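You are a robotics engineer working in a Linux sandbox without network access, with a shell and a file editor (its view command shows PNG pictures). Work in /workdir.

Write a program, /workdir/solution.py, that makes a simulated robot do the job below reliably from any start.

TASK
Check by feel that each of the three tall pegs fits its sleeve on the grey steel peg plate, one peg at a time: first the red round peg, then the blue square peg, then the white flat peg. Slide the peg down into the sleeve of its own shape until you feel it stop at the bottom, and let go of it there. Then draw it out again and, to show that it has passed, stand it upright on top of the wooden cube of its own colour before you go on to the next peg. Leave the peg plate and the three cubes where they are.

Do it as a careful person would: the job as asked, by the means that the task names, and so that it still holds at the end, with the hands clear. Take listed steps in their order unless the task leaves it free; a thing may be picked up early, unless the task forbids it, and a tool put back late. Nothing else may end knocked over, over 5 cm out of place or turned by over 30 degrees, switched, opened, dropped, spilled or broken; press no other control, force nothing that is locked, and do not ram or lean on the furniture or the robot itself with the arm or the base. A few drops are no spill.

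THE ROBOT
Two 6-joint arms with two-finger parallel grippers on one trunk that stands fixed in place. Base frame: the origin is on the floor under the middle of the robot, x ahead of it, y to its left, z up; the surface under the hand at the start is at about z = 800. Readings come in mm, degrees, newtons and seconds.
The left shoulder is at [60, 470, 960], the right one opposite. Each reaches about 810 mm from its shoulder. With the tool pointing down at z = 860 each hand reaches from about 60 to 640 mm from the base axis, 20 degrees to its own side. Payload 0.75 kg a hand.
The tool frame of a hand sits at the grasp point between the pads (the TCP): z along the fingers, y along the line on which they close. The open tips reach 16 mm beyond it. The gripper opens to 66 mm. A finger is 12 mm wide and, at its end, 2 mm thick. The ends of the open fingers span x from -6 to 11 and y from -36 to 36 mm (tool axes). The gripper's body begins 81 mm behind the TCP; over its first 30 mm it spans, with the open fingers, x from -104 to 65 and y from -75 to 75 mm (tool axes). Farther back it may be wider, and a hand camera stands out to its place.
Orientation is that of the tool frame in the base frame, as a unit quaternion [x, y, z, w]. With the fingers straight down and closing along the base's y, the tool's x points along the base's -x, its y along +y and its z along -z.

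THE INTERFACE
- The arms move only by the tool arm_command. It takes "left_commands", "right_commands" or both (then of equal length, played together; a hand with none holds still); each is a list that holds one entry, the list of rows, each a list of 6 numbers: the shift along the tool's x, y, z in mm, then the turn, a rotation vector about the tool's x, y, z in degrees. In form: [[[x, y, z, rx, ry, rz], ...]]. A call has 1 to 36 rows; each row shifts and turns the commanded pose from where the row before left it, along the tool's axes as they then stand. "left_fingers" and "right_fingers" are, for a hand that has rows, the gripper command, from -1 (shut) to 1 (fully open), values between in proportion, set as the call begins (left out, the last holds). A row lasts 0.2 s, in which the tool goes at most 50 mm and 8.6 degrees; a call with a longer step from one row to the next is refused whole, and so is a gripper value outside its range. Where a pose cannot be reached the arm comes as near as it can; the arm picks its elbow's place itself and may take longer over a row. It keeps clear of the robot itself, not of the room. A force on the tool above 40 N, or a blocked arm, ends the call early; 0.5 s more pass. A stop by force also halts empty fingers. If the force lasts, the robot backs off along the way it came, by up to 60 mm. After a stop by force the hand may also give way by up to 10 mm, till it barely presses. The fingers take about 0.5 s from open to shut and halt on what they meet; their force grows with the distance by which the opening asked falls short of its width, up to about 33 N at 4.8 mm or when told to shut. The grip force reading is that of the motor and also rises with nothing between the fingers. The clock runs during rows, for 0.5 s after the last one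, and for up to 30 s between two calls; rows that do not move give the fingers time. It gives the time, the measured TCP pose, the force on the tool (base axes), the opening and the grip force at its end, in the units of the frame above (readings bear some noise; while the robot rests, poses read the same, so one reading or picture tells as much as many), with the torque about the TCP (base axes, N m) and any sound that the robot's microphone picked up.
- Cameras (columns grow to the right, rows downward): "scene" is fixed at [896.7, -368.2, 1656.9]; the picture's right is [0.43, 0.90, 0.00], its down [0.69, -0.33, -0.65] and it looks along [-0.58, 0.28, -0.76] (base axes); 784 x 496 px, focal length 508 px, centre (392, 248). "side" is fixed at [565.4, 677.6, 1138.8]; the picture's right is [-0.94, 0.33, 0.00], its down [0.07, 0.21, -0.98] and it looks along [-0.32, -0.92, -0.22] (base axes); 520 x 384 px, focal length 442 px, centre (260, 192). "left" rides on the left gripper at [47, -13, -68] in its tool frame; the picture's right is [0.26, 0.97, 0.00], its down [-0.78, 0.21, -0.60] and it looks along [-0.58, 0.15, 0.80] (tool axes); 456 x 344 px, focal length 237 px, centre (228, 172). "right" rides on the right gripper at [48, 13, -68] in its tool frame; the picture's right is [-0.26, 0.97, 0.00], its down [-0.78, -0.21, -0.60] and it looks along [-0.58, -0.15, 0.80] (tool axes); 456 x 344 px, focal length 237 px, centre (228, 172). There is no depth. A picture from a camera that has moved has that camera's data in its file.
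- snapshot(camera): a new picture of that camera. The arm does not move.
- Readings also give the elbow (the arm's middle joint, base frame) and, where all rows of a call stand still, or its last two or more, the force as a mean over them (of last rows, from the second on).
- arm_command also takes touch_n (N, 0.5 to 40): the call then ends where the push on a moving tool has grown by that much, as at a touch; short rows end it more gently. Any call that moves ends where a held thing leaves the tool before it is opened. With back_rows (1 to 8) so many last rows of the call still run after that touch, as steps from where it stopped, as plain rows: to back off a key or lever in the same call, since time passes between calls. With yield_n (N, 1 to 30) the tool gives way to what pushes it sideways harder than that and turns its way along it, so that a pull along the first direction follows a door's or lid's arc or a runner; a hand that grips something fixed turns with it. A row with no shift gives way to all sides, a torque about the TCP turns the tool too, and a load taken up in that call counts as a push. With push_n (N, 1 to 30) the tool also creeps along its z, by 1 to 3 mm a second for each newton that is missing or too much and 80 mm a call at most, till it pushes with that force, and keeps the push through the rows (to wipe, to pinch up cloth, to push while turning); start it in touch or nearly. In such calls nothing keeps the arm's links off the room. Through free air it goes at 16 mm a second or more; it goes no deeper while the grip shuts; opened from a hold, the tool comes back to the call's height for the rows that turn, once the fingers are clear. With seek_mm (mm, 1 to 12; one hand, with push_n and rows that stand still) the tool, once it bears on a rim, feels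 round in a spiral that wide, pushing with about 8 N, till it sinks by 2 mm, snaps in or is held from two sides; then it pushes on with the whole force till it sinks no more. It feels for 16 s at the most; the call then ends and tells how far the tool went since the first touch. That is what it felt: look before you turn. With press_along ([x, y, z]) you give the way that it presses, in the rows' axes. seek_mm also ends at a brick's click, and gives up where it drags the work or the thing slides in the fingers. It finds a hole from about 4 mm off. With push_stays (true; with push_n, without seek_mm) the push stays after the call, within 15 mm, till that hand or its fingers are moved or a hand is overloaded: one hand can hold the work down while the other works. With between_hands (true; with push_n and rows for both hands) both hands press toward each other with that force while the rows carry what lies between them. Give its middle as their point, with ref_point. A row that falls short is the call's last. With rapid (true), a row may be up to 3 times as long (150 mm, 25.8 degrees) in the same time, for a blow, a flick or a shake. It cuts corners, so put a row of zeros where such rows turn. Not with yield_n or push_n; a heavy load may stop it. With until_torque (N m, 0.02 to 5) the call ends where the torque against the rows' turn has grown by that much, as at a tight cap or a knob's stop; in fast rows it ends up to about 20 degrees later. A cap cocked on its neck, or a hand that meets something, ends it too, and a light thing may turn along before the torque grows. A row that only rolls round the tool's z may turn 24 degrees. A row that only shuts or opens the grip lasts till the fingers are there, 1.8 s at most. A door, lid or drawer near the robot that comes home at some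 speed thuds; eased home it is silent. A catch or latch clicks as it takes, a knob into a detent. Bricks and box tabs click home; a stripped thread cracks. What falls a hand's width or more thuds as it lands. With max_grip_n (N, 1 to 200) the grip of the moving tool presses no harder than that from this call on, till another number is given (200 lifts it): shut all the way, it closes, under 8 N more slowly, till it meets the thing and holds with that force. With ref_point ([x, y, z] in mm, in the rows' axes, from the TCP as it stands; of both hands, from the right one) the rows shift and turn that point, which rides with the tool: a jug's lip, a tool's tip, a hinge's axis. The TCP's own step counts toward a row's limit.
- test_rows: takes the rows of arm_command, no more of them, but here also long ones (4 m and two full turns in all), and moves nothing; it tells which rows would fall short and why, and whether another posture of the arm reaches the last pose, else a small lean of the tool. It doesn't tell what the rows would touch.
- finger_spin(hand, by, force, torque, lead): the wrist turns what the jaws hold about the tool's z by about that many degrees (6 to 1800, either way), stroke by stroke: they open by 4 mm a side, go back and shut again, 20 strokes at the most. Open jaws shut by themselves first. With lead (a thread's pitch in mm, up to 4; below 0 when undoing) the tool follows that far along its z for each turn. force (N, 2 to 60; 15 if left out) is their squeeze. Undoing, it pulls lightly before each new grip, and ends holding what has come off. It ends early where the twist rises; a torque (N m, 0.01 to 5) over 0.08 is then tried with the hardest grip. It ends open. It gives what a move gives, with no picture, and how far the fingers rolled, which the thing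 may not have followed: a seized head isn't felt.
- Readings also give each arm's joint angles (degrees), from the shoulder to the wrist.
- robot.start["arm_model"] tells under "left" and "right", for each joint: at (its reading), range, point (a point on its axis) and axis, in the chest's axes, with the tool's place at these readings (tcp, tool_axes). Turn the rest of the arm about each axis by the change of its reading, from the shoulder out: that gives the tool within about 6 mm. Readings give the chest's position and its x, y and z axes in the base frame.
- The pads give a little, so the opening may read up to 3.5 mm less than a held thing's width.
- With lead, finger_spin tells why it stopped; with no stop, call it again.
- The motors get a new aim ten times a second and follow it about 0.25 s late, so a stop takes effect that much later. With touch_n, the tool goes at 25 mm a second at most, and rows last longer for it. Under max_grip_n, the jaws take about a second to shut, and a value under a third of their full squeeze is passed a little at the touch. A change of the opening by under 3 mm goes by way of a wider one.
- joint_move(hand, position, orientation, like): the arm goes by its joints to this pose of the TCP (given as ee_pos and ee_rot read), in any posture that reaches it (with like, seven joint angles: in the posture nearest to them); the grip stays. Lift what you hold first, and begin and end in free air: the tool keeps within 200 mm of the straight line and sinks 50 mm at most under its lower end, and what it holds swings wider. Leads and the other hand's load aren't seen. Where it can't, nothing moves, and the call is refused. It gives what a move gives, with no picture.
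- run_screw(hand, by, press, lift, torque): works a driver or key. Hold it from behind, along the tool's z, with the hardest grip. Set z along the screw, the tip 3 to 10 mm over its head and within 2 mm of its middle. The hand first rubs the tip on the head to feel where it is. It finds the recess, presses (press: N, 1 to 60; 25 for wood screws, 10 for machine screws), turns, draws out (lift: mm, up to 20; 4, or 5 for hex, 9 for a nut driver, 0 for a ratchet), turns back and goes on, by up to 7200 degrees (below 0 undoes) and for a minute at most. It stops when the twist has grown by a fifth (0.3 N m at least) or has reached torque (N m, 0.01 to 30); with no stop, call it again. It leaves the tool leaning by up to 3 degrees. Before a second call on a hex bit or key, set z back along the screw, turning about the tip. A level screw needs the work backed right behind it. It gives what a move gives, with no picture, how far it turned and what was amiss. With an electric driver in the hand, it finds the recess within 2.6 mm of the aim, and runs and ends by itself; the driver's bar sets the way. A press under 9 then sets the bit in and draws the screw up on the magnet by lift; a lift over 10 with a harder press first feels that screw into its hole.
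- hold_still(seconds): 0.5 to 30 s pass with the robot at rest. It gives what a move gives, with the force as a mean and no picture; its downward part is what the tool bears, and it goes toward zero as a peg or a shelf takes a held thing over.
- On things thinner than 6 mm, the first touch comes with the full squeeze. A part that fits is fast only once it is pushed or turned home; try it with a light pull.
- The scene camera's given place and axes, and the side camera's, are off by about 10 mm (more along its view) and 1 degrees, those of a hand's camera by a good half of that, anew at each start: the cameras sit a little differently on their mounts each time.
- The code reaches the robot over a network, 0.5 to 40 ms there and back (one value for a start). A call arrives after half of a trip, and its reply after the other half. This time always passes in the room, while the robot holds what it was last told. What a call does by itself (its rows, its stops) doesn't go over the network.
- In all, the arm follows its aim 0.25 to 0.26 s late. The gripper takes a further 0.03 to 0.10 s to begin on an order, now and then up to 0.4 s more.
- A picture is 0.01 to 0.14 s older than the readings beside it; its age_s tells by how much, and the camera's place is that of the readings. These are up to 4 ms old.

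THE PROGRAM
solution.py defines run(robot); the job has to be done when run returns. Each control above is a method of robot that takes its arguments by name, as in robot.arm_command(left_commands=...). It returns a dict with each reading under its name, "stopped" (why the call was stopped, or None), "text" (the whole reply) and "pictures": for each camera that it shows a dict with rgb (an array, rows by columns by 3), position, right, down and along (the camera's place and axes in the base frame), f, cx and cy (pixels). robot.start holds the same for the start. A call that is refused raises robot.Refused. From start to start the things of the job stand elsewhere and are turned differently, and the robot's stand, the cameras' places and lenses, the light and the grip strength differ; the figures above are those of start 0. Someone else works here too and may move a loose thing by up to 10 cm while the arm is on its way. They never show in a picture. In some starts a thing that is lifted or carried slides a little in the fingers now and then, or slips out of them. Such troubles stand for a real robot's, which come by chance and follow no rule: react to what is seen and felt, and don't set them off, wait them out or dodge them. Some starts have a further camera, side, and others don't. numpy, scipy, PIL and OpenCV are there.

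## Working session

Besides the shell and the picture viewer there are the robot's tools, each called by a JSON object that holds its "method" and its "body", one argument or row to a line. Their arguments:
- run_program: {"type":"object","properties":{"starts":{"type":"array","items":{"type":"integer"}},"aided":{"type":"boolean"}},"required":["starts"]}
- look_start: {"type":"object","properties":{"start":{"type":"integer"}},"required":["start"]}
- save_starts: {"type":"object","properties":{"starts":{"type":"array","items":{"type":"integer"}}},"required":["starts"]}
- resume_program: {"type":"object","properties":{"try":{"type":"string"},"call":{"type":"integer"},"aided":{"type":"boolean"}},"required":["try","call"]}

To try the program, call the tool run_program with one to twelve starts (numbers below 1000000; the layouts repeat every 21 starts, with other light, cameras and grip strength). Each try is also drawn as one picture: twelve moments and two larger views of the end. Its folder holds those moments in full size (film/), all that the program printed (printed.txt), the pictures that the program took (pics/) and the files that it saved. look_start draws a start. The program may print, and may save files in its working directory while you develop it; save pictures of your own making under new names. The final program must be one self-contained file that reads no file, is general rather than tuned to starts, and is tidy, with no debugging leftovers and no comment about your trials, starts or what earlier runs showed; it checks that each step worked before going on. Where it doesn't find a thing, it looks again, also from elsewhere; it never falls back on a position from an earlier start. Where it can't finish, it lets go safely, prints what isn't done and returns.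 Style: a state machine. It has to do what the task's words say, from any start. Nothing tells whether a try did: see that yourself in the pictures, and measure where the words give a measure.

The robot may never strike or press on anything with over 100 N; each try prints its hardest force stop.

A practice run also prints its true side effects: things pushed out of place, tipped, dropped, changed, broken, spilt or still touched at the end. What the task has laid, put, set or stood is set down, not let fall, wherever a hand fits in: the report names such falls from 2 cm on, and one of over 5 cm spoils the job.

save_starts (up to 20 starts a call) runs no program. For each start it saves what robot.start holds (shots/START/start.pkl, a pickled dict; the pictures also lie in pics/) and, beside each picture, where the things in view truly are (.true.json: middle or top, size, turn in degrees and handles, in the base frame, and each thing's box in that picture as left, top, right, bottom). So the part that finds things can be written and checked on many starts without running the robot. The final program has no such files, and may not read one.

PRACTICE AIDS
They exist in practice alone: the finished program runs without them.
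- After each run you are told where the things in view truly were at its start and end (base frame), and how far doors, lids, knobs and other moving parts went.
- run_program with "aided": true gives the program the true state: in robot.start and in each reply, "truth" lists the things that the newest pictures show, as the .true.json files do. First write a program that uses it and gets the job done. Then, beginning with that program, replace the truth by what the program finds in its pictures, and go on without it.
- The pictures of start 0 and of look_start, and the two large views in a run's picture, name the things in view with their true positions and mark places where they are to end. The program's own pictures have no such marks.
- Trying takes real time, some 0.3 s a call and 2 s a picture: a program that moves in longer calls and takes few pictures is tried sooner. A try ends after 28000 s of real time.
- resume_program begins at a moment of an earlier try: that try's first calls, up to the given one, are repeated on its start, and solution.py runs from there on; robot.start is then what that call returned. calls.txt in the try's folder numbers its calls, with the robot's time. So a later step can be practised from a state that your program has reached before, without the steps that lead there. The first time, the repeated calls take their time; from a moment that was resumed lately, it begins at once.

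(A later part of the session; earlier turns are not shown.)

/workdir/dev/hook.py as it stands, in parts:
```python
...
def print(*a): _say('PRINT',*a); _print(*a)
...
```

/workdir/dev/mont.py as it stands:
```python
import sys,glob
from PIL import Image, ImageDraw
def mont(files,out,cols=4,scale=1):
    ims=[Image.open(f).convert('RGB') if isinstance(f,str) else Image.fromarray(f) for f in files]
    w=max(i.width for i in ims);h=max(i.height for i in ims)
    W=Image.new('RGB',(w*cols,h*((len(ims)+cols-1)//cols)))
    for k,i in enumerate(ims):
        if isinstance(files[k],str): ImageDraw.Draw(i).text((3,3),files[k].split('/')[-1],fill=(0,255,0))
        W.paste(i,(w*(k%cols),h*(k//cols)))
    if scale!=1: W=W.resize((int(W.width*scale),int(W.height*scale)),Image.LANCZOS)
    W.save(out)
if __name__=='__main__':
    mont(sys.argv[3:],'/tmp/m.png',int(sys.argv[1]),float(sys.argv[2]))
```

```bash
cd /workdir && cat src/f_arm.py src/g_plan.py
```

```text
# ---------------------------------------------------------------------------- moving an arm

# How far each joint's command has to run ahead of it when it turns backward and forward.
LEADS = np.array([[-0.15, -1.7, -0.4, -0.15, -0.2, -0.2], [0.1, 0.5, 0.4, 0.15, 0.2, 0.15]])
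LEAD_GAINS = np.array([1.5, 2.5, 0.6, 0.5, 0.5, 0.5])   # how fast a lead swings over, per degree of travel
FULLY_OPEN = 66.0
ROWS_PER_CALL = 36


class Setback(Exception):
    """A move did not go as planned."""


def paced(hand, path, speed):
    """The path of joint angles cut into rows of at most `speed` mm, eased at both ends."""
    tools = [tool_pose(hand, joints) for joints in path]
    marks = np.cumsum([0] + [gap(one, other, 4.5) + 1e-6 for one, other in itertools.pairwise(tools)])
    count = int(marks[-1] / speed + min(2, marks[-1] / 4)) + 1
    strides = np.minimum(np.minimum(np.arange(count), np.arange(count)[::-1]) + 1, 3)
    ticks = np.cumsum(strides) / strides.sum() * marks[-1]
    return np.transpose([np.interp(ticks, marks, angles) for angles in np.transpose(path)])


class Arm:
    """Brings one hand to true poses, leading each joint by what its friction takes."""

    def __init__(self, robot, world, hand):
        self.robot, self.world, self.hand = robot, world, hand
        self.aim = self.joints
        self.leads = LEADS.copy()

    @property
    def joints(self):
        return self.world.joints[self.hand]

    @property
    def tool(self):
        return self.world.tool(self.hand)

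    @property
    def opening(self):
        return self.world.openings[self.hand]

    def send(self, aims, **options):
        """Command these joint angles, one set a row. Returns why the robot stopped early, or None."""
        poses = [tool_pose(self.hand, self.aim)]
        for aim in aims:
            parts = int(gap(poses[-1], tool_pose(self.hand, aim), 5.8) / 46) + 1
            poses += [tool_pose(self.hand, joints) for joints in np.linspace(self.aim, aim, parts + 1)[1:]]
            self.aim = aim
        rows = [to_twist(inv(one) @ other).round(5).tolist() for one, other in itertools.pairwise(poses)]
        for batch in np.array_split(rows, -(-len(rows) // ROWS_PER_CALL)):
            reply = self.robot.arm_command(**{f"{self.hand}_commands": [batch.tolist()]}, **options)
            self.world.take_readings(reply)
            if reply["stopped"] or "out of reach" in reply["text"]:
                self.aim = self.joints
                return reply["stopped"] or "out of reach"
        return None

    def follow(self, path, speed, free=True, **options):
        """Go along a path of joint readings. In free air the leads are learnt from where it ends."""
        start = self.joints
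        rows = paced(self.hand, [start, *path], speed)
        lead, aims = self.aim - start, []
        ahead = rows[np.minimum(np.arange(len(rows)) + 2, len(rows) - 1)]
        for row, change in zip(rows, np.diff([start, *ahead], axis=0)):
            lead = (lead + LEAD_GAINS * change).clip(*self.leads)
            aims.append(row + lead)
        stop = self.send(aims + aims[-1:] * 2, **options)
        if free and stop:
            raise Setback(f"the {self.hand} arm stopped: {stop}")
        if free:
            driven = abs(self.leads - lead) < 0.05
            self.leads += (rows[-1] - self.joints).clip(-0.7, 0.7) * (0.1 * driven + 0.15 * driven.any(0))
            self.leads = self.leads.clip(LEADS - 0.9, LEADS + 0.9)
            self.leads.sort(axis=0)
        return stop

    def slide(self, tool, speed=12.0, **options):
        """Go to a pose in a straight line."""
        return self.follow([self.world.readings_for(self.hand, step) for step in line(self.tool, tool)],
                           speed, **options)

    def settle(self, tool, within):
        for _ in range(4):
            if gap(self.tool, tool) > within:
                self.slide(tool)

    def set_opening(self, opening):
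        order = float(np.clip(2 * opening / FULLY_OPEN - 1, -1, 1))
        self.send([self.aim] * 5, **{f"{self.hand}_fingers": order})


# ---------------------------------------------------------------------------- planning

# For each joint: its lowest angle, the ends of its easy range, its highest angle, the cost at the limit.
JOINT_RANGES = np.array([(-110, -90, 90, 110, 1), (-60, -30, 54, 67, 2), (31, 72, 140, 160, 5),
                         (-150, -60, 60, 150, 1.5), (20, 42, 110, 122, 2), (-168, -100, 100, 168, 1)]).T
PALM = (box(169, 150, -140, -81, -19.5), box(35, 60, -81, -60, 47.5))
PAD = np.array([3.0, 0.0, 4.0])   # the point of the tool that is put on a peg's axis
GRIP_HEIGHT = 17.0                # above the peg's middle
PLATFORM_EDGE, PLATFORM_TOP = 200.0, 835.0
STAND_OFF = 60.0
RELAY_COST = 3.0

Hold = collections.namedtuple("Hold", "cost hand twin grip")   # grip: the tool's pose in the twin's frame
Plan = collections.namedtuple("Plan", "cost hold base seat")   # seat: on the base, or on the table if that is None


def strain(joints):
    low, easy_low, easy_high, high, cost = JOINT_RANGES
    excess = np.maximum((easy_low - joints) / (easy_low - low), (joints - easy_high) / (high - easy_high)).clip(0)
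    return cost @ excess ** 2 if excess.max() <= 1 else np.inf


@functools.cache
def hand_points(opening):
    return np.vstack([solid.skin for solid in (*jaws(opening).solids, *jaws(opening).screens, *PALM)])


def width_in(peg, grip):
    return SECTIONS[peg][int(abs(grip[1, 1]) > 0.7)]


def opening_for(peg, grip):
    return min(width_in(peg, grip) + 28, FULLY_OPEN)


def headroom(points):
    return (points[:, 2] - np.where(points[:, 0] < PLATFORM_EDGE, PLATFORM_TOP, TABLE_Z)).min()


def twins(peg, place):
    """The turns that map a peg onto itself and leave it fit to be gripped across its y or x."""
    period = SHAPES[peg].period
    if lean_of(place) < 30:
        return [pose(axes=turn(z=yaw)) for yaw in np.arange(0, 360, period or 15)]
    first = 0 if period else np.degrees(np.arctan2(place[2, 1], place[2, 0]))
    return [pose(axes=turn(z=first + yaw) @ turn(x=flip))
            for yaw in np.arange(0, 360, period or 180) for flip in (0, 180)]


class Planner:
    """Chooses the hand, the grip and the seat for taking a peg somewhere."""

    def __init__(self, world, peg):
        self.world, self.peg = world, peg
        self.efforts = {}

    def effort(self, hand, place, grip):
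        """The cost of taking or leaving the peg at this place: strain on the arm and lack of room."""
        tool, opening = place @ grip, opening_for(self.peg, grip)
        key = hand, opening, (tool.round(2) + 0.0).tobytes()
        if key not in self.efforts:
            cost = np.inf
            if norm(wrist_of(hand, tool)) < UPPER_ARM + FOREARM:
                stops = (tool, raised(tool, 45), backed(tool, STAND_OFF))
                cost = np.mean([strain(self.world.readings_for(hand, stop)) for stop in stops])
            if cost < np.inf:
                points = hand_points(opening)
                room = min(self.world.room(carry(stop, points), [self.peg])
                           for stop in (tool, backed(tool, STAND_OFF / 2), backed(tool, STAND_OFF)))
                room = min(room, headroom(carry(tool, points[points[:, 2] < -20])))
                cost += 8 * max(0.0, 1 - room / 20) ** 2 if room > 3 else np.inf
            self.efforts[key] = cost
        return self.efforts[key]

    def holds(self, place, tilt_step=7.5):
        """The ways to take the peg where it rests: for each hand and grip the easiest."""
        found = []
        sides = (0, 90) if SHAPES[self.peg].period == 180 else (0,)
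        turns = twins(self.peg, place)
        for hand, side, tilt in itertools.product(SIDES, sides, np.arange(-60, 70, tilt_step)):
            grip = pose((0, 0, GRIP_HEIGHT), hand_axes(side, tilt)) @ pose(-PAD)
            options = []
            for twin in turns:
                tool = place @ twin @ grip
                if tool[2, 2] < -0.45 and abs(tool[2, 1]) < 0.6:
                    lack = TABLE_Z + 3 - carry(tool, jaws(opening_for(self.peg, grip)).solids[0].corners)[:, 2].min()
                    shallow = backed(grip, max(0.0, lack / -tool[2, 2]))
                    options.append(Hold(self.effort(hand, place @ twin, shallow), hand, twin, shallow))
            found += sorted((hold for hold in options if hold.cost < np.inf), key=lambda hold: hold.cost)[:1]
        return found

    def direct(self, holds, base, options):
        """The best plan that takes the peg to one of these seats in one go."""
        frame = self.world.place(base) if base else np.eye(4)
        best = Plan(np.inf, None, base, None)
        for hold in holds:
            tilt = np.degrees(np.arctan2(-hold.grip[2, 0], -hold.grip[2, 2]))
            cost = hold.cost + ((tilt - 5) / (20 if base == "plate" else 35)) ** 2
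            for seat in options if cost < best.cost else ():
                total = cost + self.effort(hold.hand, frame @ seat, hold.grip)
                if total < best.cost:
                    best = Plan(total, hold, base, seat)
        return best

    def free_spots(self):
        """Places on the table around the plate with room for the peg and the fingers."""
        middle = self.world.place("plate")[1, 3]
        spots = [np.array([x, middle + y, TABLE_Z + HALF])
                 for x in range(300, 560, 50) for y in range(-300, 301, 50)]
        spots = [spot for spot in spots if self.world.room(spot - [[0, 0, 30]], [self.peg]) > 55]
        return sorted(spots, key=lambda spot: max(norm(spot - shoulder) for shoulder in SHOULDERS.values()))

    def relay(self, holds, base):
        """The best plan that stands the peg on the table, to be taken anew from there."""
        best = Plan(np.inf, None, None, None)
        for index, spot in enumerate(self.free_spots()):
            if index >= 5 and best.cost < 12:
                break
            for yaw in np.arange(0, SHAPES[self.peg].period or 1, 30):
                place = pose(spot, turn(z=yaw))
                plan = self.direct(holds, None, [place @ twin for twin in twins(self.peg, place)])
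                cost = plan.cost + RELAY_COST
                if base and cost < best.cost:
                    cost += self.direct(self.holds(place, 15), base, seats(self.peg, base)).cost
                if cost < best.cost:
                    best = plan._replace(cost=cost)
        return best

    def plan(self, base):
        """A plan toward the base, or just onto the table if that is None. None if there is no way."""
        place, hand = self.world.place(self.peg), self.world.holders.get(self.peg)
        holds = [Hold(0.0, hand, np.eye(4), inv(place) @ self.world.tool(hand))] if hand else self.holds(place)
        best = self.direct(holds, base, seats(self.peg, base) if base else ())
        if holds and best.cost > RELAY_COST + 2:
            best = min(best, self.relay(holds, base), key=lambda plan: plan.cost)
        return best if best.cost < np.inf else None


def moving_points(world, hand):
    """Points on a hand and on what it holds, in the tool frame."""
    held = [carry(inv(world.tool(hand)) @ world.place(name), SHAPES[name].solids[0].skin)
            for name, holder in world.holders.items() if holder == hand]
    return np.vstack([hand_points(round(world.openings[hand])), *held])


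def within_reach(world, hand, tool):
    """The pose, drawn in toward the shoulder as far as the elbow needs."""
    inward = pose(-3 * unit(wrist_of(hand, tool) * (1, 1, 0)))
    for _ in range(60):
        if world.readings_for(hand, tool)[2] < JOINT_RANGES[0, 2]:
            tool = inward @ tool
    return tool


def route(world, hand, goal):
    """Joint readings that lead up, across above all things and down to a pose."""
    def readings(tools):
        return [world.readings_for(hand, tool).clip(JOINT_RANGES[0] - 2, JOINT_RANGES[3] + 2) for tool in tools]

    start, points = world.tool(hand), moving_points(world, hand)
    for height in TABLE_Z + np.array([98, 120, 145, 170, 200]):
        up, over = (within_reach(world, hand, raised(tool, max(0.0, height - carry(tool, points)[:, 2].min())))
                    for tool in (start, goal))
        across = np.linspace(*readings([up, over]), 24)
        swept = [carry(world.tool(hand, joints), points) for joints in across]
        if all(world.room(cloud) > 15 and cloud[:, 2].min() > TABLE_Z + 90 for cloud in swept):
            break
    return [*readings(line(start, up)), *across, *readings(line(over, goal))]


def parking_pose(hand):
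    """High up at the hand's own side, with its camera looking across the table."""
    return pose((340, 340 * SIDES[hand], 1070), hand_axes(-55 * SIDES[hand], 0))


def viewpoints(world, hand, point, distance):
    """Poses from which a hand's camera sees a point past the fingers, the easiest first."""
    bearing = np.degrees(np.arctan2(*(point - SHOULDERS[hand])[1::-1]))
    points, options = moving_points(world, hand), []
    for swing, tilt, side in itertools.product((0, -50, 50), (-15, 0, 15), (-0.4, 0.4)):
        sight = carry(world.mounts[hand], distance * unit(np.array([side, -0.3, 1])))
        tool = pose(point, hand_axes(bearing + swing, tilt)) @ pose(-sight)
        tool = raised(tool, max(0.0, TABLE_Z + 100 - carry(tool, points)[:, 2].min()))
        cost = strain(world.readings_for(hand, tool)) + 0.002 * abs(swing) + 0.01 * abs(tilt)
        if cost < np.inf and world.room(carry(tool, points)) > 15 and tool[0, 3] > 230 and abs(tool[1, 3]) < 460:
            options.append((cost, tool))
    return [tool for _, tool in sorted(options, key=lambda option: option[0])]
```

```bash
cd /workdir && cat src/h_job.py dev/hook.py build.sh
```

```text
# ---------------------------------------------------------------------------- the job

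State = enum.Enum("State", "SURVEY SEARCH PLAN APPROACH GRASP LIFT CARRY ALIGN LOWER RELEASE CHECK "
                           "RECOVER FINISH ABANDON DONE")
CAMERAS = ("scene", *SIDES)
TRIES_PER_LEG = 14


class Job:
    """The state machine. The job is a list of legs, each of which takes a peg to a base;
    every state has a method of its name that does one step, checks it and names the next state."""

    def __init__(self, robot):
        self.robot = robot
        self.world = World(robot.start)
        self.arms = {hand: Arm(robot, self.world, hand) for hand in SIDES}
        self.legs = [(peg, base) for peg in SLEEVES for base in ("plate", cube_of(peg))]
        self.tries = collections.Counter()
        self.chosen = None   # the plan in progress
        self.sought = None   # the thing that SEARCH looks for

    def run(self):
        state = State.SURVEY
        while state is not State.DONE:
            try:
                state = getattr(self, state.name.lower())()
            except (Setback, self.robot.Refused) as trouble:
                print(f"{state.name.lower()}: {trouble}")
                state = State.DONE if state is State.ABANDON else State.RECOVER
        for peg, base in self.legs:
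            print(f"Not done: the {peg} " + ("was not tried in its sleeve." if base == "plate" else f"is not on the {base}."))

    # ---- what the states share

    @property
    def peg(self):
        return self.legs[0][0]

    @property
    def arm(self):
        return self.arms[self.chosen.hold.hand]

    def seat(self):
        base = self.chosen.base
        return self.world.place(base) @ self.chosen.seat if base else self.chosen.seat

    def gripping_pose(self):
        return self.world.place(self.peg) @ self.chosen.hold.twin @ self.chosen.hold.grip

    def seating_pose(self, height=0.0):
        """The tool pose that holds the peg this far above its seat."""
        return raised(self.seat(), height) @ inv(self.world.place(self.peg)) @ self.arm.tool

    def depth(self):
        """How far the peg's seat lies below the rim."""
        return SLEEVE_TOP - SLEEVE_FLOOR if self.chosen.base == "plate" else 0.0

    def look(self, cameras, *wanted):
        """Take pictures and review all things in them. Returns the wanted ones that they don't show."""
        views = {camera: View(self.robot.snapshot(camera=camera)["pictures"][camera]) for camera in cameras}
        seen = {name for name in SHAPES if (name in wanted or name in self.world.anchors)
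                and self.world.review(views, name, search=True)}
        return [name for name in wanted if name not in seen]

    def miss(self, names):
        self.sought = names[0]
        return State.SEARCH

    def travel(self, arm, tool):
        arm.follow(route(self.world, arm.hand, tool), 22.0 if self.world.holders else 30.0)

    def park(self, *hands):
        for hand in sorted(hands, key=lambda hand: -SIDES[hand] * self.world.tool(hand)[1, 3]):
            if gap(self.world.tool(hand), parking_pose(hand)) > 40:
                self.travel(self.arms[hand], parking_pose(hand))

    def grips_peg(self):
        return -5 < self.arm.opening - width_in(self.peg, self.chosen.hold.grip) < 2.5

    def check_grip(self):
        if not self.grips_peg():
            raise Setback(f"the {self.peg} is not in the fingers")

    def stands_on(self, peg, base):
        if not {peg, base} <= set(self.world.anchors):
            return False
        place = inv(self.world.place(base) @ seats(peg, base)[0]) @ self.world.place(peg)
        return norm(place[:2, 3]) < (5 if base == "plate" else 15) and abs(place[2, 3]) < 5 and lean_of(place) < 8

    def let_go(self):
        """Open the fingers and back them away from the peg."""
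        self.arm.set_opening(opening_for(self.peg, self.chosen.hold.grip))
        self.arm.slide(backed(self.arm.tool, STAND_OFF))

    # ---- the states

    def survey(self):
        views = {camera: View(self.robot.start["pictures"][camera]) for camera in CAMERAS}
        for hand in SIDES:
            self.world.weigh({hand: views[hand]}, hand)
        self.park(*SIDES)
        self.look(CAMERAS, *SHAPES)
        return State.PLAN

    def search(self):
        """Look for a thing where it was last, then from the parking poses, then all over the table."""
        name, world = self.sought, self.world
        if name in world.anchors and self.inspect(name, world.place(name)[:3, 3], 220):
            return State.PLAN
        world.forget(name)
        self.park(*SIDES)
        if not self.look(CAMERAS, name):
            return State.PLAN
        middle = world.place("plate")[1, 3] if "plate" in world.anchors else 0.0
        for y, x in itertools.product((110, 330, -110, -330), (300, 480, 660)):
            if self.inspect(name, np.array([x, middle + y, TABLE_Z]), 330):
                return State.PLAN
        print(f"The {name} is nowhere to be seen.")
        return State.ABANDON

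    def inspect(self, name, point, distance):
        """Look at a point with the nearer hand. Tells whether the thing was seen."""
        near, far = sorted(SIDES, key=lambda hand: norm(point - SHOULDERS[hand]))
        for tool in viewpoints(self.world, near, point, distance)[:1]:
            self.park(far)
            self.travel(self.arms[near], tool)
            return not self.look(CAMERAS, name)
        return False

    def plan(self):
        if not self.legs:
            return State.FINISH
        self.tries[self.legs[0]] += 1
        if self.tries[self.legs[0]] > TRIES_PER_LEG:
            return State.ABANDON
        unknown = [name for name in ("plate", *self.legs[0]) if name not in self.world.anchors]
        if unknown:
            return self.miss(unknown)
        plan = Planner(self.world, self.peg).plan(self.legs[0][1])
        if plan is None:
            print(f"There is no way to take the {self.peg} to the {self.legs[0][1]}.")
            return State.ABANDON
        self.chosen = plan
        self.park(*set(SIDES) - {plan.hold.hand})
        return State.CARRY if self.world.holders else State.APPROACH

    def approach(self):
        arm, planned = self.arm, self.gripping_pose()
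        arm.set_opening(opening_for(self.peg, self.chosen.hold.grip))
        self.travel(arm, backed(planned, STAND_OFF))
        for distance in (8, 0):
            if missed := self.look(("scene", arm.hand), self.peg):
                return self.miss(missed)
            if gap(self.gripping_pose(), planned) > 15:
                return State.PLAN
            above = backed(self.gripping_pose(), -(inv(self.gripping_pose()) @ arm.tool)[2, 3])
            arm.settle(above, 6.0)
            arm.slide(backed(self.gripping_pose(), distance))
        arm.settle(self.gripping_pose(), 1.2)
        return State.GRASP

    def grasp(self):
        arm, hold, world = self.arm, self.chosen.hold, self.world
        arm.set_opening(0)
        self.check_grip()
        slip = to_twist(inv(arm.tool) @ self.gripping_pose()) * (1, 0, 1, 0, 1, 0)
        world.put(self.peg, arm.tool @ from_twist(slip) @ inv(hold.grip), np.full(6, 0.4), arm.hand)
        world.loosen(self.peg, world.slack(self.peg, 1.0, 1.0))
        return State.LIFT

    def lift(self):
        self.arm.slide(raised(self.arm.tool, 42), 6.0)
        self.check_grip()
        return State.CARRY

    def carry(self):
        self.travel(self.arm, within_reach(self.world, self.arm.hand, self.seating_pose(self.depth() + 32)))
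        self.check_grip()
        return State.ALIGN

    def align(self):
        """Come down in steps, correcting by sight, until the peg hangs just above its place."""
        arm, planned = self.arm, self.seat() @ self.chosen.hold.grip
        for height in (12, 5, 4, 4):
            missed = self.look(("scene", arm.hand), *filter(None, [self.chosen.base]), self.peg)
            if self.chosen.base in missed:
                return self.miss(missed)
            if gap(self.seating_pose(), planned) > 15:
                return State.PLAN
            if height < 5 and self.offset() < (0.6 if self.depth() else 2.0):
                break
            arm.slide(self.seating_pose(self.depth() + height), 6.0)
            self.check_grip()
        return State.LOWER

    def offset(self):
        """How far the peg's foot is beside the line down to its seat."""
        return norm(carry(inv(self.seat()) @ self.world.place(self.peg), (0, 0, -HALF))[:2])

    def height(self):
        return self.world.place(self.peg)[2, 3] - self.seat()[2, 3]

    def lower(self):
        """Feel the peg down until it stops, and check that it did so at its seat."""
        arm, target, stalls = self.arm, self.height(), 0
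        while stalls < 2 and target > -12:
            before = self.height()
            step = 2.5 if stalls or target < 6 else 5.0
            target -= step
            arm.slide(self.seating_pose(target), free=False)
            self.check_grip()
            stalls = stalls + 1 if before - self.height() < 0.35 * step and self.height() > target + 1.5 else 0
        reached = self.height()
        if stalls == 2 and abs(reached) < 5:
            arm.send([arm.joints + 0.5 * arm.leads.sum(0)] * 3)
            return State.RELEASE
        print(f"The {self.peg} " + (f"stopped {reached:.0f} mm above its seat." if stalls == 2 else "met nothing."))
        arm.slide(raised(arm.tool, self.depth() + 20 - reached), 6.0)
        return State.PLAN

    def release(self):
        place, seat = self.world.place(self.peg), self.seat()
        foot = carry(place, (0, 0, -HALF))
        self.world.put(self.peg, pose((*foot[:2], seat[2, 3]), turn(z=yaw_of(place))), (1.2, 1.2, 0.3, 0.5, 0.5, 2))
        self.let_go()
        return State.CHECK

    def check(self):
        if missed := self.look(("scene", self.arm.hand), self.peg):
            return self.miss(missed)
        if self.chosen.base and self.stands_on(*self.legs[0]):
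            peg, base = self.legs.pop(0)
            print(f"The {peg} " + ("went down to the bottom of its sleeve." if base == "plate" else f"stands on the {base}."))
        return State.PLAN

    def recover(self):
        """Free the hand after a setback and take stock."""
        self.tries["recover"] += 1
        if self.tries["recover"] > 2 * TRIES_PER_LEG:
            return State.ABANDON
        if not (self.chosen and self.legs):
            return State.PLAN
        self.arm.send([self.arm.aim] * 5)
        if self.world.holders and self.grips_peg():
            return State.PLAN
        self.world.forget(self.peg)
        self.arm.set_opening(opening_for(self.peg, self.chosen.hold.grip))
        return self.miss([self.peg])

    def finish(self):
        self.park(*SIDES)
        self.look(CAMERAS, *SLEEVES)
        self.legs = [(peg, cube_of(peg)) for peg in SLEEVES if not self.stands_on(peg, cube_of(peg))]
        return State.PLAN if self.legs else State.DONE

    def abandon(self):
        """Set down whatever is held and take the hands away."""
        if self.world.holders:
            self.chosen = Planner(self.world, self.peg).plan(None)
            self.carry()
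            self.lower()
            self.release()
        self.park(*SIDES)
        return State.DONE


def run(robot):
    Job(robot).run()


# ======================================================================== DEV HOOK
import pickle as _pk, time as _tm, traceback as _tb
np.set_printoptions(precision=1, suppress=True, linewidth=220)
_TN={'peg plate':'plate','red round peg':'red peg','blue square peg':'blue peg','white flat peg':'white peg','red wooden block':'red cube','blue wooden block':'blue cube','white wooden block':'white cube'}
_LOG=[]; _LOOKS=[]; _TXT=[]; _TRUTH={}; _PICS={}; _MOVES=[]
def _say(*a): _TXT.append(' '.join(str(x) for x in a))
class _Rec:
    def __init__(s,r):
        s._r=r; s.start=r.start; s.Refused=r.Refused; _LOG.append(('start',{},r.start))
    def __getattr__(s,n):
        f=getattr(s._r,n)
        def g(**k):
            r=f(**k); _LOG.append((n,k,r))
            for t in r.get('truth') or []:
                if t['name'] in _TN: _TRUTH[_TN[t['name']]]=t
            _PICS.update(r.get('pictures') or {})
            if n!='snapshot':
                extra=[l for l in r['text'].split('\n') if not l.startswith(('left_','right_','chest','clock')) and 'joints allow' not in l and 'stops so far' not in l]
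                if extra or r.get('stopped'): _say('     !! call',len(_LOG)-1,r.get('stopped'),extra)
            return r
        return g
def _wrap_state(n):
    f=getattr(Job,n)
    def g(self):
        _say('== %s call %d cpu %.0f'%(n.upper(),len(_LOG)-1,_tm.process_time()),self.legs[:1])
        r=f(self)
        if n=='plan' and r in (State.APPROACH,State.CARRY):
            p=self.chosen; G=p.hold.grip
            _say('   plan',p.hold.hand,'tilt %.0f'%np.degrees(np.arctan2(-G[2,0],-G[2,2])),'w',width_in(self.peg,G),'base',p.base,'cost %.1f'%p.cost,'seat',self.seat()[:3,3])
        return r
    setattr(Job,n,g)
for _s in State:
    if _s is not State.DONE: _wrap_state(_s.name.lower())
_look=Job.look
def _look2(self,cameras,*wanted,**k):
    before=copy.deepcopy(vars(self.world)); _TRUTH.clear(); _PICS.clear(); _EV.clear(); t=_tm.process_time()
    r=_look(self,cameras,*wanted,**k); w=self.world
    _LOOKS.append(dict(before=before,after=copy.deepcopy(vars(w)),pics=dict(_PICS),truth=dict(_TRUTH),wanted=wanted,call=len(_LOG)-1))
    o=[]
    for n in SHAPES:
        if n in w.anchors and (n in wanted or n in _TRUTH):
            e=w.place(n)[:3,3]-_TRUTH[n]['centre']+[0,0,19*(n=='plate')] if n in _TRUTH else w.place(n)[:3,3]
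            if n in wanted or norm(e)>4: o.append('%s %s %s'%(n,e,_EV.get(n,'')))
    _say('   look#%d'%(len(_LOOKS)-1),'%.0fs'%(_tm.process_time()-t),'MISSED %s'%r if r else '',' | '.join(o))
    return r
Job.look=_look2
_EV={}
_weigh=World.weigh
def _weigh2(self,views,name):
    r=_weigh(self,views,name); l=_EV.setdefault(name,[])
    if len(l)<3: l.append('%.2f/%.2f'%r)
    return r
World.weigh=_weigh2
_follow=Arm.follow
def _follow2(self,path,*a,**k):
    q0,a0,l0=self.joints,self.aim,self.leads.copy()
    try: return _follow(self,path,*a,**k)
    finally:
        h=self.hand; G=tool_pose(h,path[-1]); M=tool_pose(h,self.joints); r=_LOG[-1][2]
        _MOVES.append(dict(hand=h,q0=q0,a0=a0,leads=l0,path=np.array(path),q=self.joints,aim=self.aim,k=k,call=len(_LOG)-1))
        _say('     %d %s to'%(len(_LOG)-1,h[0]),self.world.tool(h,path[-1])[:3,3],'err',M[:3,3]-G[:3,3],np.array2string(self.joints-path[-1],precision=2),'F',r.get(h+'_force'),'w',r.get(h+'_width'))
Arm.follow=_follow2
_print=print
def print(*a): _say('PRINT',*a); _print(*a)
_run=run
def run(robot):
    try: _run(_Rec(robot))
    except Exception: print(_tb.format_exc())
    finally:
        _say('end calls',len(_LOG),'cpu %.0f'%_tm.process_time())
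        open('trace.txt','w').write('\n'.join(_TXT)+'\n'); _pk.dump(dict(log=_LOG,looks=_LOOKS,moves=_MOVES),open('log.pkl','wb'))
#!/bin/sh
cd /workdir; cat src/*.py > solution.py
[ "$1" = final ] || cat dev/hook.py $2 >> solution.py
python3 -c "import ast;ast.parse(open('solution.py').read())" && wc -l solution.py
```

```bash
cd /workdir && cat dev/ed.py dev/sum.sh dev/show.py dev/zoom.py dev/lib.py; ls runs dev shots | head -90
```

```text
def sub(f,a,b):
    f='/workdir/src/'+f; s=open(f).read(); assert s.count(a)==1,(f,a,s.count(a)); open(f,'w').write(s.replace(a,b))
def between(f,a,b,new):
    f='/workdir/src/'+f; s=open(f).read(); i=s.index(a); j=s.index(b,i); open(f,'w').write(s[:i]+new+s[j:])
#!/bin/sh
for r in "$@"; do echo "#### $r $(tail -1 $r/trace.txt)"; grep -h "PRINT\|!!\|MISSED" $r/trace.txt | grep -v "PRINT The .* \(went down\|stands on\)\|stops so far" | sed 's/\(MISSED [^]]*]\).*/\1/' | cut -c1-150 | head -${N:-8}; done
import sys; sys.path.insert(0,'dev')
from lib import *
def world_of(v):
    w=World.__new__(World); vars(w).update(copy.deepcopy(v)); return w
if __name__=='__main__':
  ims=[]
  for a in sys.argv[1:]:
    if a.startswith('runs'): D=pickle.load(open(a+'/log.pkl','rb')); continue
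    k=int(a.rstrip('slra')); L=D['looks'][k]; w=world_of(L['after'])
    cams=[c for c in L['pics'] if a[-1]=='a' or (c[0]==a[-1] if a[-1] in 'slr' else c!='scene')]
    for c in cams:
        v=View(L['pics'][c]); back=inv(w.camera(c))
        im=draw(v,[(w.shape(n),back@w.place(n)) for n in (*w.anchors,*SIDES)],1.4 if c!='scene' else 0.82)
        cv2.putText(im,'%s %s'%(a,c),(5,20),0,0.6,(255,255,0),1); ims.append(im)
  mont(ims,'/tmp/m.png',min(3,len(ims)))
import sys; sys.path.insert(0,'dev')
from show import *
D=pickle.load(open(sys.argv[1]+'/log.pkl','rb')); ims=[]
for a in sys.argv[2:]:
    k,*n=a.split(':'); L=D['looks'][int(k.rstrip('slr'))]; w=world_of(L['after']); n=n[0].replace('_',' ') if n else L['wanted'][-1]
    c=[c for c in L['pics'] if (c[0]==k[-1] if k[-1] in 'slr' else c!='scene')][0]
    v=View(L['pics'][c]); M=inv(w.camera(c))@w.place(n)
    u=v.pixels(carry(M,SHAPES[n].solids[0].corners)); mid=(u.max(0)+u.min(0))/2; s=460/(np.ptp(u,axis=0).max()*1.15+10)
    A=np.array([[s,0,230-s*mid[0]],[0,s,230-s*mid[1]]]); im=cv2.warpAffine(v.rgb,A,(460,460),flags=cv2.INTER_CUBIC).clip(0,255)
    im=np.uint8(255*(im/255)**(0.65 if 'white' not in n else 1))
    o=Outline(v,SHAPES[n],M,w.in_the_way(c,n))
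    if len(o):
      off,cl=v.edge_offsets(o,2)
      for p,a_,b in zip(o.pixels,off,cl): cv2.circle(im,tuple(np.int32(np.rint(A@[*p,1]))),1,(0,255,0) if b>.5 and abs(a_)<1 else (255,255,0) if b>.5 else (255,0,255),-1)
    cv2.putText(im,a,(5,20),0,0.6,(255,255,0),1); ims.append(im)
mont(ims,'/tmp/m.png',4)
import glob,pickle,json,sys,time
for _f in sorted(glob.glob('/workdir/src/*.py')): exec(compile(open(_f).read(),_f,'exec'))
from mont import mont
np.set_printoptions(precision=2, suppress=True, linewidth=200)
def campose(p):
    R=np.c_[p['right'],p['down'],p['along']]; u,_,v=np.linalg.svd(R); return pose(p['position'],u@v)
def toolpose(d,h): return pose(d[h+'_ee_pos'],Rotation.from_quat(d[h+'_ee_rot']).as_matrix())
TN={'peg plate':'plate','red round peg':'red peg','blue square peg':'blue peg','white flat peg':'white peg','red wooden block':'red cube','blue wooden block':'blue cube','white wooden block':'white cube'}
def truths(T):
    return {TN[t['name']]:pose([*t['centre'][:2],t['foot_top_z'][0] if 'plate' in t['name'] else np.mean(t['foot_top_z'])],turn(z=t['yaw'])) for t in T if t['name'] in TN}
def shot(s):
    return pickle.load(open(f'/workdir/shots/{s}/start.pkl','rb')),truths(json.load(open(f'/workdir/shots/{s}/pics/000_scene.true.json'))['things'])
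def draw(view,items,scale=2,img=None,col=(0,255,0)):
    if img is None: img=cv2.resize(view.rgb,None,fx=scale,fy=scale,interpolation=cv2.INTER_CUBIC).clip(0,255).astype(np.uint8)
    for i,(sh,M) in enumerate(items):
        o=Outline(view,sh,M,items[:i]+items[i+1:])
        for u in (o.pixels+.5)*scale-.5: 
            u=np.rint(u).astype(int); img[u[1]:u[1]+1+(scale>1),u[0]:u[0]+1+(scale>1)]=col
    return img
dev:
ba.py
calib.py
ed.py
exp_base.py
hook.py
kin0.py
lead.py
lib.py
mont.py
reg.py
show.py
sum.sh
t_find.py
t_plan.py
tau.py
vis0.py
x_joint.py
zoom.py

runs:
002_start0
003_start1
003_start11
003_start16
003_start7
004_start16
005_start16
006_start0
006_start1
006_start2
006_start3
006_start4
006_start5
006_start6
006_start7

shots:
0
1
10
11
12
13
14
15
16
17
18
19
2
3
4
5
6
7
8
9
```

View /workdir/start0/pics/000_scene.png

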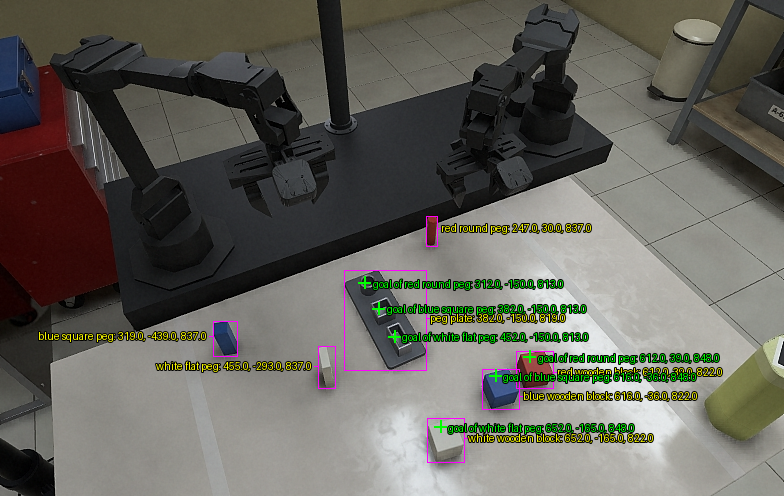

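```bash
cd /workdir && cut -c1-230 runs/006_start7/trace.txt | head -90
```

```text
== SURVEY call 0 cpu 0 [('red peg', 'plate')]
     1 r to [ 340. -340. 1070.] err [-1.7  0.1  3.8] [-0.16 -0.63 -0.08  0.49  0.16 -0.08] F [14.1, 7.7, 8.2] w 66.1
     2 l to [ 340.  340. 1070.] err [-2.8  2.5  4. ] [ 0.53 -1.09  0.35 -0.49  0.08  0.29] F [11.4, -6.1, 6.2] w 66.1
   look#0 57s  plate [20.8  4.4 -0. ] ['0.54/0.61', '0.37/0.57', '0.60/0.75'] | red cube [28.6  1.3  0.5] ['1.06/1.12', '1.06/1.12', '-0.15/0.41'] | blue cube [24.7 -1.1  0.5] ['1.04/1.13', '1.04/1.13', '-0.30/0.84'] | red peg [22
== PLAN call 5 cpu 58 [('red peg', 'plate')]
   plan left tilt 15 w 21 base plate cost 0.4 seat [330.8 -32.2 850.5]
== APPROACH call 5 cpu 59 [('red peg', 'plate')]
     7 l to [352.6 103.2 917.1] err [ 0.4 -1.2  1.9] [-0.01 -0.14 -0.14 -0.08 -0.09  0.11] F [-7.7, 12.1, -0.1] w 49.0
   look#1 1s  plate [20.1  4.3  0. ] ['0.38/0.40'] | red cube [27.2  1.5  0.5] ['0.81/0.85'] | blue cube [23.8 -0.5  0.5] ['0.40/0.43'] | red peg [20.9  6.1  0.5] ['1.08/1.10'] | blue peg [18.6  2.3  0.5] ['0.38/0.40'] | white cub
     10 l to [352.6 103.7 912.3] err [-0.1 -0.1  0.3] [ 0.04 -0.06  0.02 -0.12 -0.03  0.24] F [9.2, -14.2, -2.2] w 49.0
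     11 l to [364.6 102.1 866.9] err [-0.7 -1.1  0.7] [-0.16  0.05 -0.25 -0.01  0.29  0.  ] F [-0.1, -0.7, 5.5] w 49.0
   look#2 1s  plate [19.8  4.2  0. ] ['0.39/0.40'] | red cube [26.7  1.1  0.5] ['0.79/0.86'] | blue cube [23.5 -0.4  0.5] ['0.40/0.43'] | red peg [20.7  5.7  0.5] ['1.03/1.05'] | blue peg [18.6  2.4  0.5] ['0.38/0.40'] | white cub
     14 l to [366.5 101.4 859.1] err [-0.1 -0.8  0.6] [ 0.02  0.06 -0.28 -0.31  0.25  0.2 ] F [0.0, -1.9, 6.0] w 49.0
== GRASP call 14 cpu 60 [('red peg', 'plate')]
== LIFT call 15 cpu 60 [('red peg', 'plate')]
     16 l to [367.3 100.5 901.8] err [-0.6  0.9 -1.8] [-0.04  0.21 -0.    0.06  0.26 -0.53] F [1.0, -0.8, -9.5] w 19.4
== CARRY call 16 cpu 60 [('red peg', 'plate')]
     17 l to [331.1 -34.9 929.9] err [ 0.8 -0.1 -0.7] [ 0.1   0.24 -0.3  -0.1   0.21  0.24] F [1.1, -1.7, 5.6] w 19.4
== ALIGN call 17 cpu 60 [('red peg', 'plate')]
   look#3 1s  plate [18.8  2.2  0. ] ['0.70/0.81'] | red cube [23.8  2.1  0.5] ['0.42/0.44'] | blue cube [22.7  0.5  0.5] ['0.40/0.43'] | red peg [18.6  3.4  0.9] ['0.52/0.56'] | blue peg [19.1  0.6  0.5] ['0.38/0.40'] | white cub
     20 l to [330.4 -38.  909.9] err [-0.2  0.5 -1.7] [-0.1  -0.02  0.37  0.36 -0.33 -0.05] F [1.1, -4.4, 5.1] w 19.4
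   look#4 1s  plate [18.7  2.1  0. ] ['0.66/0.76'] | red cube [23.5  2.   0.5] ['0.42/0.44'] | blue cube [22.5  0.6  0.5] ['0.40/0.43'] | red peg [17.8  3.2  1.2] ['0.53/0.56'] | blue peg [19.1  0.6  0.5] ['0.39/0.40'] | white cub
     23 l to [330.3 -38.3 902.8] err [-0.5 -0.8  1.7] [-0.08 -0.26  0.19 -0.03 -0.34 -0.28] F [0.4, -2.0, 5.5] w 19.4
   look#5 1s  plate [18.6  2.   0. ] ['0.64/0.74'] | red cube [23.3  1.9  0.5] ['0.42/0.44'] | blue cube [22.4  0.7  0.5] ['0.40/0.43'] | red peg [18.1  3.3  1.3] ['0.54/0.56'] | blue peg [19.1  0.7  0.5] ['0.39/0.40'] | white cub
     26 l to [330.3 -38.3 901.8] err [-1.3  1.2 -0.6] [-0.04 -0.13  0.29 -0.06  0.13 -0.21] F [-8.2, 15.6, -1.1] w 19.4
   look#6 1s  plate [18.5  2.   0. ] ['0.63/0.72'] | red cube [23.1  1.8  0.5] ['0.42/0.44'] | blue cube [22.3  0.8  0.5] ['0.41/0.43'] | red peg [18.2  3.6  1.2] ['0.53/0.56'] | blue peg [19.1  0.7  0.5] ['0.39/0.40'] | white cub
     29 l to [330.3 -38.4 901.8] err [-0.2 -0.  -0.3] [-0.04  0.01  0.05  0.07 -0.05  0.1 ] F [-2.4, 4.1, 2.6] w 19.4
== LOWER call 29 cpu 64 [('red peg', 'plate')]
     30 l to [330.3 -38.4 896.5] err [ 0.3 -1.6  3.9] [-0.01 -0.15 -0.43 -0.1   0.19  0.1 ] F [0.8, -2.5, 4.9] w 19.4
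     31 l to [330.3 -38.4 894. ] err [ 0.2 -1.1  5.1] [ 0.02 -0.38 -0.25 -0.16  0.16 -0.1 ] F [2.8, -6.1, 11.4] w 19.4
     32 l to [330.3 -38.4 889. ] err [ 0.6 -2.1  9.8] [-0.1  -0.85 -0.22  0.2  -0.04 -0.28] F [4.6, -10.7, 17.6] w 19.4
     33 l to [330.3 -38.4 886.5] err [ 1.3 -3.1 12.3] [-0.08 -1.02 -0.34  0.21 -0.17 -0.28] F [5.8, -10.4, 17.7] w 19.4
PRINT The red peg stopped 26 mm above its seat.
     34 l to [331.7 -41.6 917.9] err [-0.4  0.9 -8.9] [ 0.03  0.93 -0.09 -0.08  0.18 -0.1 ] F [-0.7, 0.3, -8.7] w 19.4
== PLAN call 34 cpu 64 [('red peg', 'plate')]
   plan left tilt 15 w 21 base plate cost 0.3 seat [328.6 -35.7 850.6]
== CARRY call 34 cpu 64 [('red peg', 'plate')]
     35 l to [330.3 -38.4 929.8] err [-0.7  0.4 -9. ] [-0.02  0.84  0.12 -0.08 -0.11  0.14] F [5.9, -13.9, 2.8] w 19.4
== ALIGN call 35 cpu 64 [('red peg', 'plate')]
   look#7 1s  plate [18.4  1.9  0. ] ['0.66/0.77'] | red cube [22.9  1.8  0.5] ['0.42/0.44'] | blue cube [22.2  0.8  0.5] ['0.40/0.43'] | red peg [18.   3.7  1.9] ['0.54/0.58'] | blue peg [19.1  0.7  0.5] ['0.39/0.40'] | white cub
     38 l to [330.4 -38.6 909.7] err [-0.4  0.8 -5.1] [ 0.02  0.43  0.13 -0.08 -0.04 -0.24] F [3.6, -9.5, -4.8] w 19.4
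   look#8 1s  plate [18.4  1.8  0. ] ['0.64/0.74'] | red cube [22.7  1.8  0.5] ['0.42/0.44'] | blue cube [22.1  0.9  0.5] ['0.40/0.43'] | red peg [17.8  3.2  1.8] ['0.58/0.60'] | blue peg [19.1  0.7  0.5] ['0.39/0.40'] | white cub
     41 l to [330.2 -38.6 902.6] err [ 0.3  1.  -3.1] [-0.06  0.3  -0.    0.44  0.14 -0.02] F [11.4, -20.4, -2.1] w 19.4
   look#9 1s  plate [18.4  1.7  0. ] ['0.62/0.71'] | red cube [22.6  1.8  0.5] ['0.42/0.44'] | blue cube [22.1  1.   0.5] ['0.41/0.43'] | red peg [16.6  4.4  1.4] ['0.32/0.60', '0.31/0.60', '0.30/0.60'] | blue peg [19.1  0.6  0.5]
     44 l to [330.7 -39.  901.9] err [-1.   1.9 -4.1] [-0.06  0.33  0.04  0.21  0.51 -0.22] F [9.0, -18.8, -2.5] w 19.4
   look#10 1s  plate [18.3  1.7  0. ] ['0.60/0.71'] | red cube [22.5  1.8  0.5] ['0.42/0.44'] | blue cube [22.1  1.   0.5] ['0.40/0.43'] | red peg [16.2  4.5  1.9] ['0.41/0.60'] | blue peg [19.1  0.6  0.5] ['0.39/0.40'] | white cu
     47 l to [330.7 -38.9 901.7] err [-1.2  1.8 -4.6] [ 0.02  0.37  0.07 -0.14  0.42  0.07] F [9.5, -19.0, -3.2] w 19.4
== LOWER call 47 cpu 67 [('red peg', 'plate')]
     48 l to [330.7 -38.9 892.1] err [-1.2  1.8  1.9] [ 0.05 -0.35  0.16 -0.3   0.56  0.27] F [4.8, -8.6, -0.4] w 19.4
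     49 l to [330.7 -38.9 887.1] err [-0.9  0.9  0.4] [-0.08 -0.1   0.01  0.15  0.38  0.03] F [-2.9, 5.8, 5.4] w 19.4
     50 l to [330.7 -38.9 882.1] err [-1.   0.5  2.1] [-0.09 -0.22 -0.1   0.1   0.54 -0.2 ] F [-1.3, 1.1, 6.4] w 19.4
     51 l to [330.7 -38.9 877.1] err [-0.9  0.3  2. ] [-0.04 -0.21 -0.08 -0.1   0.43  0.14] F [-1.3, 0.9, 7.6] w 19.4
     52 l to [330.7 -38.9 874.6] err [-0.9  0.7  1.7] [-0.02 -0.34  0.27 -0.13  0.04  0.08] F [0.6, -2.5, 5.3] w 19.4
     53 l to [330.7 -38.9 872.1] err [-0.6  0.8  3.1] [-0.05 -0.37  0.01  0.13  0.46  0.01] F [-9.1, 15.2, 4.2] w 19.4
     54 l to [330.7 -38.9 869.6] err [-0.6  0.2  5.3] [-0.09 -0.53 -0.12  0.17  0.58 -0.31] F [-3.2, 4.9, 4.2] w 19.4
     55 l to [330.7 -38.9 867.1] err [ 0.1 -1.3  7.9] [-0.08 -0.87  0.17  0.13 -0.23 -0.15] F [1.2, -4.8, 14.1] w 19.4
== RELEASE call 56 cpu 67 [('red peg', 'plate')]
     58 l to [319.2 -22.1 931.2] err [-0.4  0.7  0.4] [-0.01 -0.29  0.47  0.02 -0.4  -0.2 ] F [9.1, -17.1, -2.0] w 49.3
== CHECK call 58 cpu 67 [('red peg', 'plate')]
   look#11 1s  plate [16.7  2.6  0. ] ['0.67/0.76'] | red cube [21.6  2.4  0.5] ['0.42/0.44'] | blue cube [21.3  1.6  0.5] ['0.40/0.43'] | red peg [18.2  2.3 -0.2] ['0.59/0.73'] | blue peg [18.5  1.3  0.5] ['0.84/0.91'] | white cu
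PRINT The red peg went down to the bottom of its sleeve.
== PLAN call 60 cpu 68 [('red peg', 'red cube')]
   plan left tilt 45 w 21 base red cube cost 3.0 seat [681.7 107.5 882.5]
== APPROACH call 60 cpu 69 [('red peg', 'red cube')]
     62 l to [340.4   2.2 915.8] err [ 0.6 -0.   3.2] [ 0.06 -0.31 -0.05 -0.03  0.06  0.13] F [1.9, -0.9, 5.7] w 49.3
   look#12 1s  plate [17.   2.5  0. ] ['0.48/0.54'] | red cube [21.3  2.9  0.5] ['0.42/0.45'] | blue cube [21.2  2.2  0.5] ['0.41/0.43'] | red peg [17.9  2.2 -0. ] ['0.42/0.44'] | blue peg [18.5  1.3  0.5] ['0.65/0.75'] | white cu
     65 l to [330.4 -32.9 878.8] err [ 1.5 -0.3  2.5] [ 0.08 -0.19 -0.16  0.14 -0.04 -0.24] F [-7.7, 12.2, 3.7] w 49.3
   look#13 1s  plate [17.1  2.4  0. ] ['0.32/0.32'] | red cube [21.3  2.9  0.5] ['0.42/0.45'] | blue cube [21.2  2.1  0.5] ['0.40/0.43'] | red peg [17.8  2.1  0.1] ['0.40/0.51'] | blue peg [18.7  1.4  0.5] ['0.58/0.60'] | white cu
     68 l to [329.  -38.3 873.2] err [ 1.1 -1.3  0.9] [-0.07  0.02 -0.19  0.03 -0.33 -0.03] F [-9.7, 12.6, 2.0] w 49.3
     69 l to [329.  -38.3 873.1] err [-0.3 -1.1  1. ] [-0.15 -0.06 -0.11  0.13 -0.17 -0.24] F [-5.8, 5.5, 3.0] w 49.3
     70 l to [329.  -38.3 873.1] err [-0.5 -1.3  1.1] [-0.1   0.02 -0.16 -0.17  0.01  0.07] F [0.1, -1.6, 5.0] w 49.3
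     71 l to [329.  -38.3 873.1] err [-0.8 -0.  -0.2] [-0.1  -0.03  0.02  0.22 -0.   -0.08] F [-1.2, -0.8, 3.0] w 49.3
== GRASP call 71 cpu 71 [('red peg', 'red cube')]
== LIFT call 72 cpu 71 [('red peg', 'red cube')]
     73 l to [328.1 -38.1 914.8] err [ 0.   1.8 -2.2] [ 0.04 -0.05  0.36  0.27 -0.15  0.03] F [0.1, -1.1, -9.2] w 19.4
== CARRY call 73 cpu 71 [('red peg', 'red cube')]
     74 l to [680.9 108.3 936.3] err [ 0.1 -0.2 -3. ] [ 0.16  0.41 -0.35 -0.93  0.29  0.52] F [2.5, -2.2, 5.8] w 19.4
== ALIGN call 74 cpu 71 [('red peg', 'red cube')]
   look#14 1s  plate [17.   2.3  0. ] ['0.35/0.36'] | red cube [21.1  2.8  0.5] ['0.33/0.36'] | blue cube [21.2  2.1  0.5] ['0.40/0.43'] | red peg [15.   9.4  0.9] ['0.54/0.76'] | blue peg [18.7  1.4  0.5] ['0.39/0.40'] | white cu
     77 l to [681.7 107.3 920.8] err [-0.9  0.1 -3.5] [ 0.17  0.36 -0.33 -1.12  0.68  0.92] F [-1.1, 1.0, 4.5] w 19.4
   look#15 0s  plate [17.   2.2  0. ] ['0.35/0.36'] | red cube [21.   2.8  0.5] ['0.31/0.32'] | blue cube [21.2  2.2  0.5] ['0.41/0.43'] | red peg [15.  10.  -0.3] ['0.57/0.81'] | blue peg [18.7  1.4  0.5] ['0.39/0.40'] | white cu
     80 l to [681.4 107.4 914. ] err [-1.1  0.1 -4.7] [ 0.02  0.23  0.25 -0.36 -0.02  0.15] F [13.9, -7.3, 2.5] w 19.4
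   look#16 1s  plate [16.5  2.1  0. ] ['0.35/0.36'] | red cube [19.2  4.3  0.5] ['0.51/0.53'] | blue cube [20.8  3.5  0.5] ['0.41/0.44'] | red peg [17.1  5.3  1.6] ['0.56/0.80'] | blue peg [18.9  1.4  0.5] ['0.39/0.40'] | white cu
     83 l to [679.2 109.1 913. ] err [-0.6 -2.5 -1.7] [-0.06  0.26 -0.11 -0.88 -0.23  0.61] F [26.2, -15.8, -0.5] w 19.4
   look#17 1s  plate [16.5  2.1  0. ] ['0.36/0.37'] | red cube [19.2  4.2  0.5] ['0.31/0.32'] | blue cube [20.8  3.6  0.5] ['0.41/0.44'] | red peg [17.3  4.7  1.6] ['0.56/0.78'] | blue peg [18.9  1.4  0.5] ['0.39/0.40'] | white cu
     86 l to [679.2 109.  913.1] err [-1.  -1.1 -1.8] [-0.04  0.01  0.32 -0.52 -0.32  0.16] F [18.4, -10.3, -4.1] w 19.4
== LOWER call 86 cpu 74 [('red peg', 'red cube')]
     87 l to [679.2 109.  908.8] err [-0.  -0.1  2.2] [ 0.03 -0.16 -0.09 -0.22  0.18 -0.19] F [-2.4, 0.9, -3.4] w 19.4
     88 l to [679.2 109.  906.3] err [ 0.4 -0.2  4.7] [ 0.02 -0.37 -0.02 -0.09 -0.03 -0.23] F [13.7, -8.5, 6.0] w 19.4
== RELEASE call 89 cpu 74 [('red peg', 'red cube')]
```

```bash
cd /workdir && export OMP_NUM_THREADS=1 && python3 -c "
import pickle
D=pickle.load(open('runs/006_start7/log.pkl','rb'))
for k in (4,9,11):
    for n in ('red peg','plate'): print(k,D['looks'][k]['truth'][n])
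print(D['log'][30][2]['text'])
print(D['log'][30][2].keys())
"
```

```text
4 {'name': 'red round peg', 'centre': [311.0, -38.0, 885.0], 'size': [21.0, 21.0, 75.0], 'yaw': -69.0, 'tilt': 0, 'foot_top_z': [847.0, 922.0]}
4 {'name': 'peg plate', 'centre': [380.0, -38.0, 819.0], 'size': [220.0, 80.0, 38.0], 'yaw': 0.0, 'tilt': 0, 'foot_top_z': [800.0, 838.0]}
9 {'name': 'red round peg', 'centre': [311.0, -38.0, 876.0], 'size': [21.0, 21.0, 75.0], 'yaw': -69.0, 'tilt': 1, 'foot_top_z': [838.0, 913.0]}
9 {'name': 'peg plate', 'centre': [380.0, -38.0, 819.0], 'size': [220.0, 80.0, 38.0], 'yaw': 0.0, 'tilt': 0, 'foot_top_z': [800.0, 838.0]}
11 {'name': 'red round peg', 'centre': [311.0, -41.0, 851.0], 'size': [21.0, 21.0, 75.0], 'yaw': -70.0, 'tilt': 0, 'foot_top_z': [814.0, 889.0]}
11 {'name': 'peg plate', 'centre': [381.0, -39.0, 819.0], 'size': [220.0, 80.0, 38.0], 'yaw': 1.0, 'tilt': 0, 'foot_top_z': [800.0, 838.0]}
clock: 68.8
left_ee_pos: [310.9, -42.2, 900.3]
left_ee_rot: [0.492, 0.86, -0.084, 0.107]
left_force: [0.8, -2.5, 4.9]
left_mean force: [0.7, -2.57, 5.45]
left_ft_torque: [0.35, 0.08, -0.01]
left_width: 19.4
left_finger_force: 33.5
left_joint angles: [63.5, 36.4, 0.0, 67.8, 1.4, 60.2, 3.3]
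left_elbow: [160.9, 268.0, 1165.9]
right_ee_pos: [336.5, -341.7, 1076.3]
right_ee_rot: [-0.46, 0.888, 0.003, 0.011]
right_force: [2.5, 0.6, -0.2]
right_mean force: [2.06, 1.25, 0.2]
right_ft_torque: [0.03, 0.04, 0.0]
right_width: 66.1
right_finger_force: 0.0
right_joint angles: [24.6, -11.1, 0.0, 99.2, 0.4, 90.7, -30.2]
right_elbow: [59.9, -470.0, 1266.0]
left joints allow a turn about the tool's z of: [170.0, -170.0]
chest position: [-0.0, -0.1, 959.9]
chest axes: [[1.0, 0.0, 0.0], [0.0, 1.0, 0.0], [0.0, 0.0, 1.0]]
dict_keys(['stopped', 'text', 'clock', 'left_ee_pos', 'left_ee_rot', 'left_force', 'left_mean force', 'left_ft_torque', 'left_width', 'left_finger_force', 'left_joint angles', 'left_elbow', 'right_ee_pos', 'right_ee_rot', 'right_force', 'right_mean force', 'right_ft_torque', 'right_width', 'right_finger_force', 'right_joint angles', 'right_elbow', "left joints allow a turn about the tool's z of", 'chest position', 'chest axes', 'truth', 'pictures'])
```

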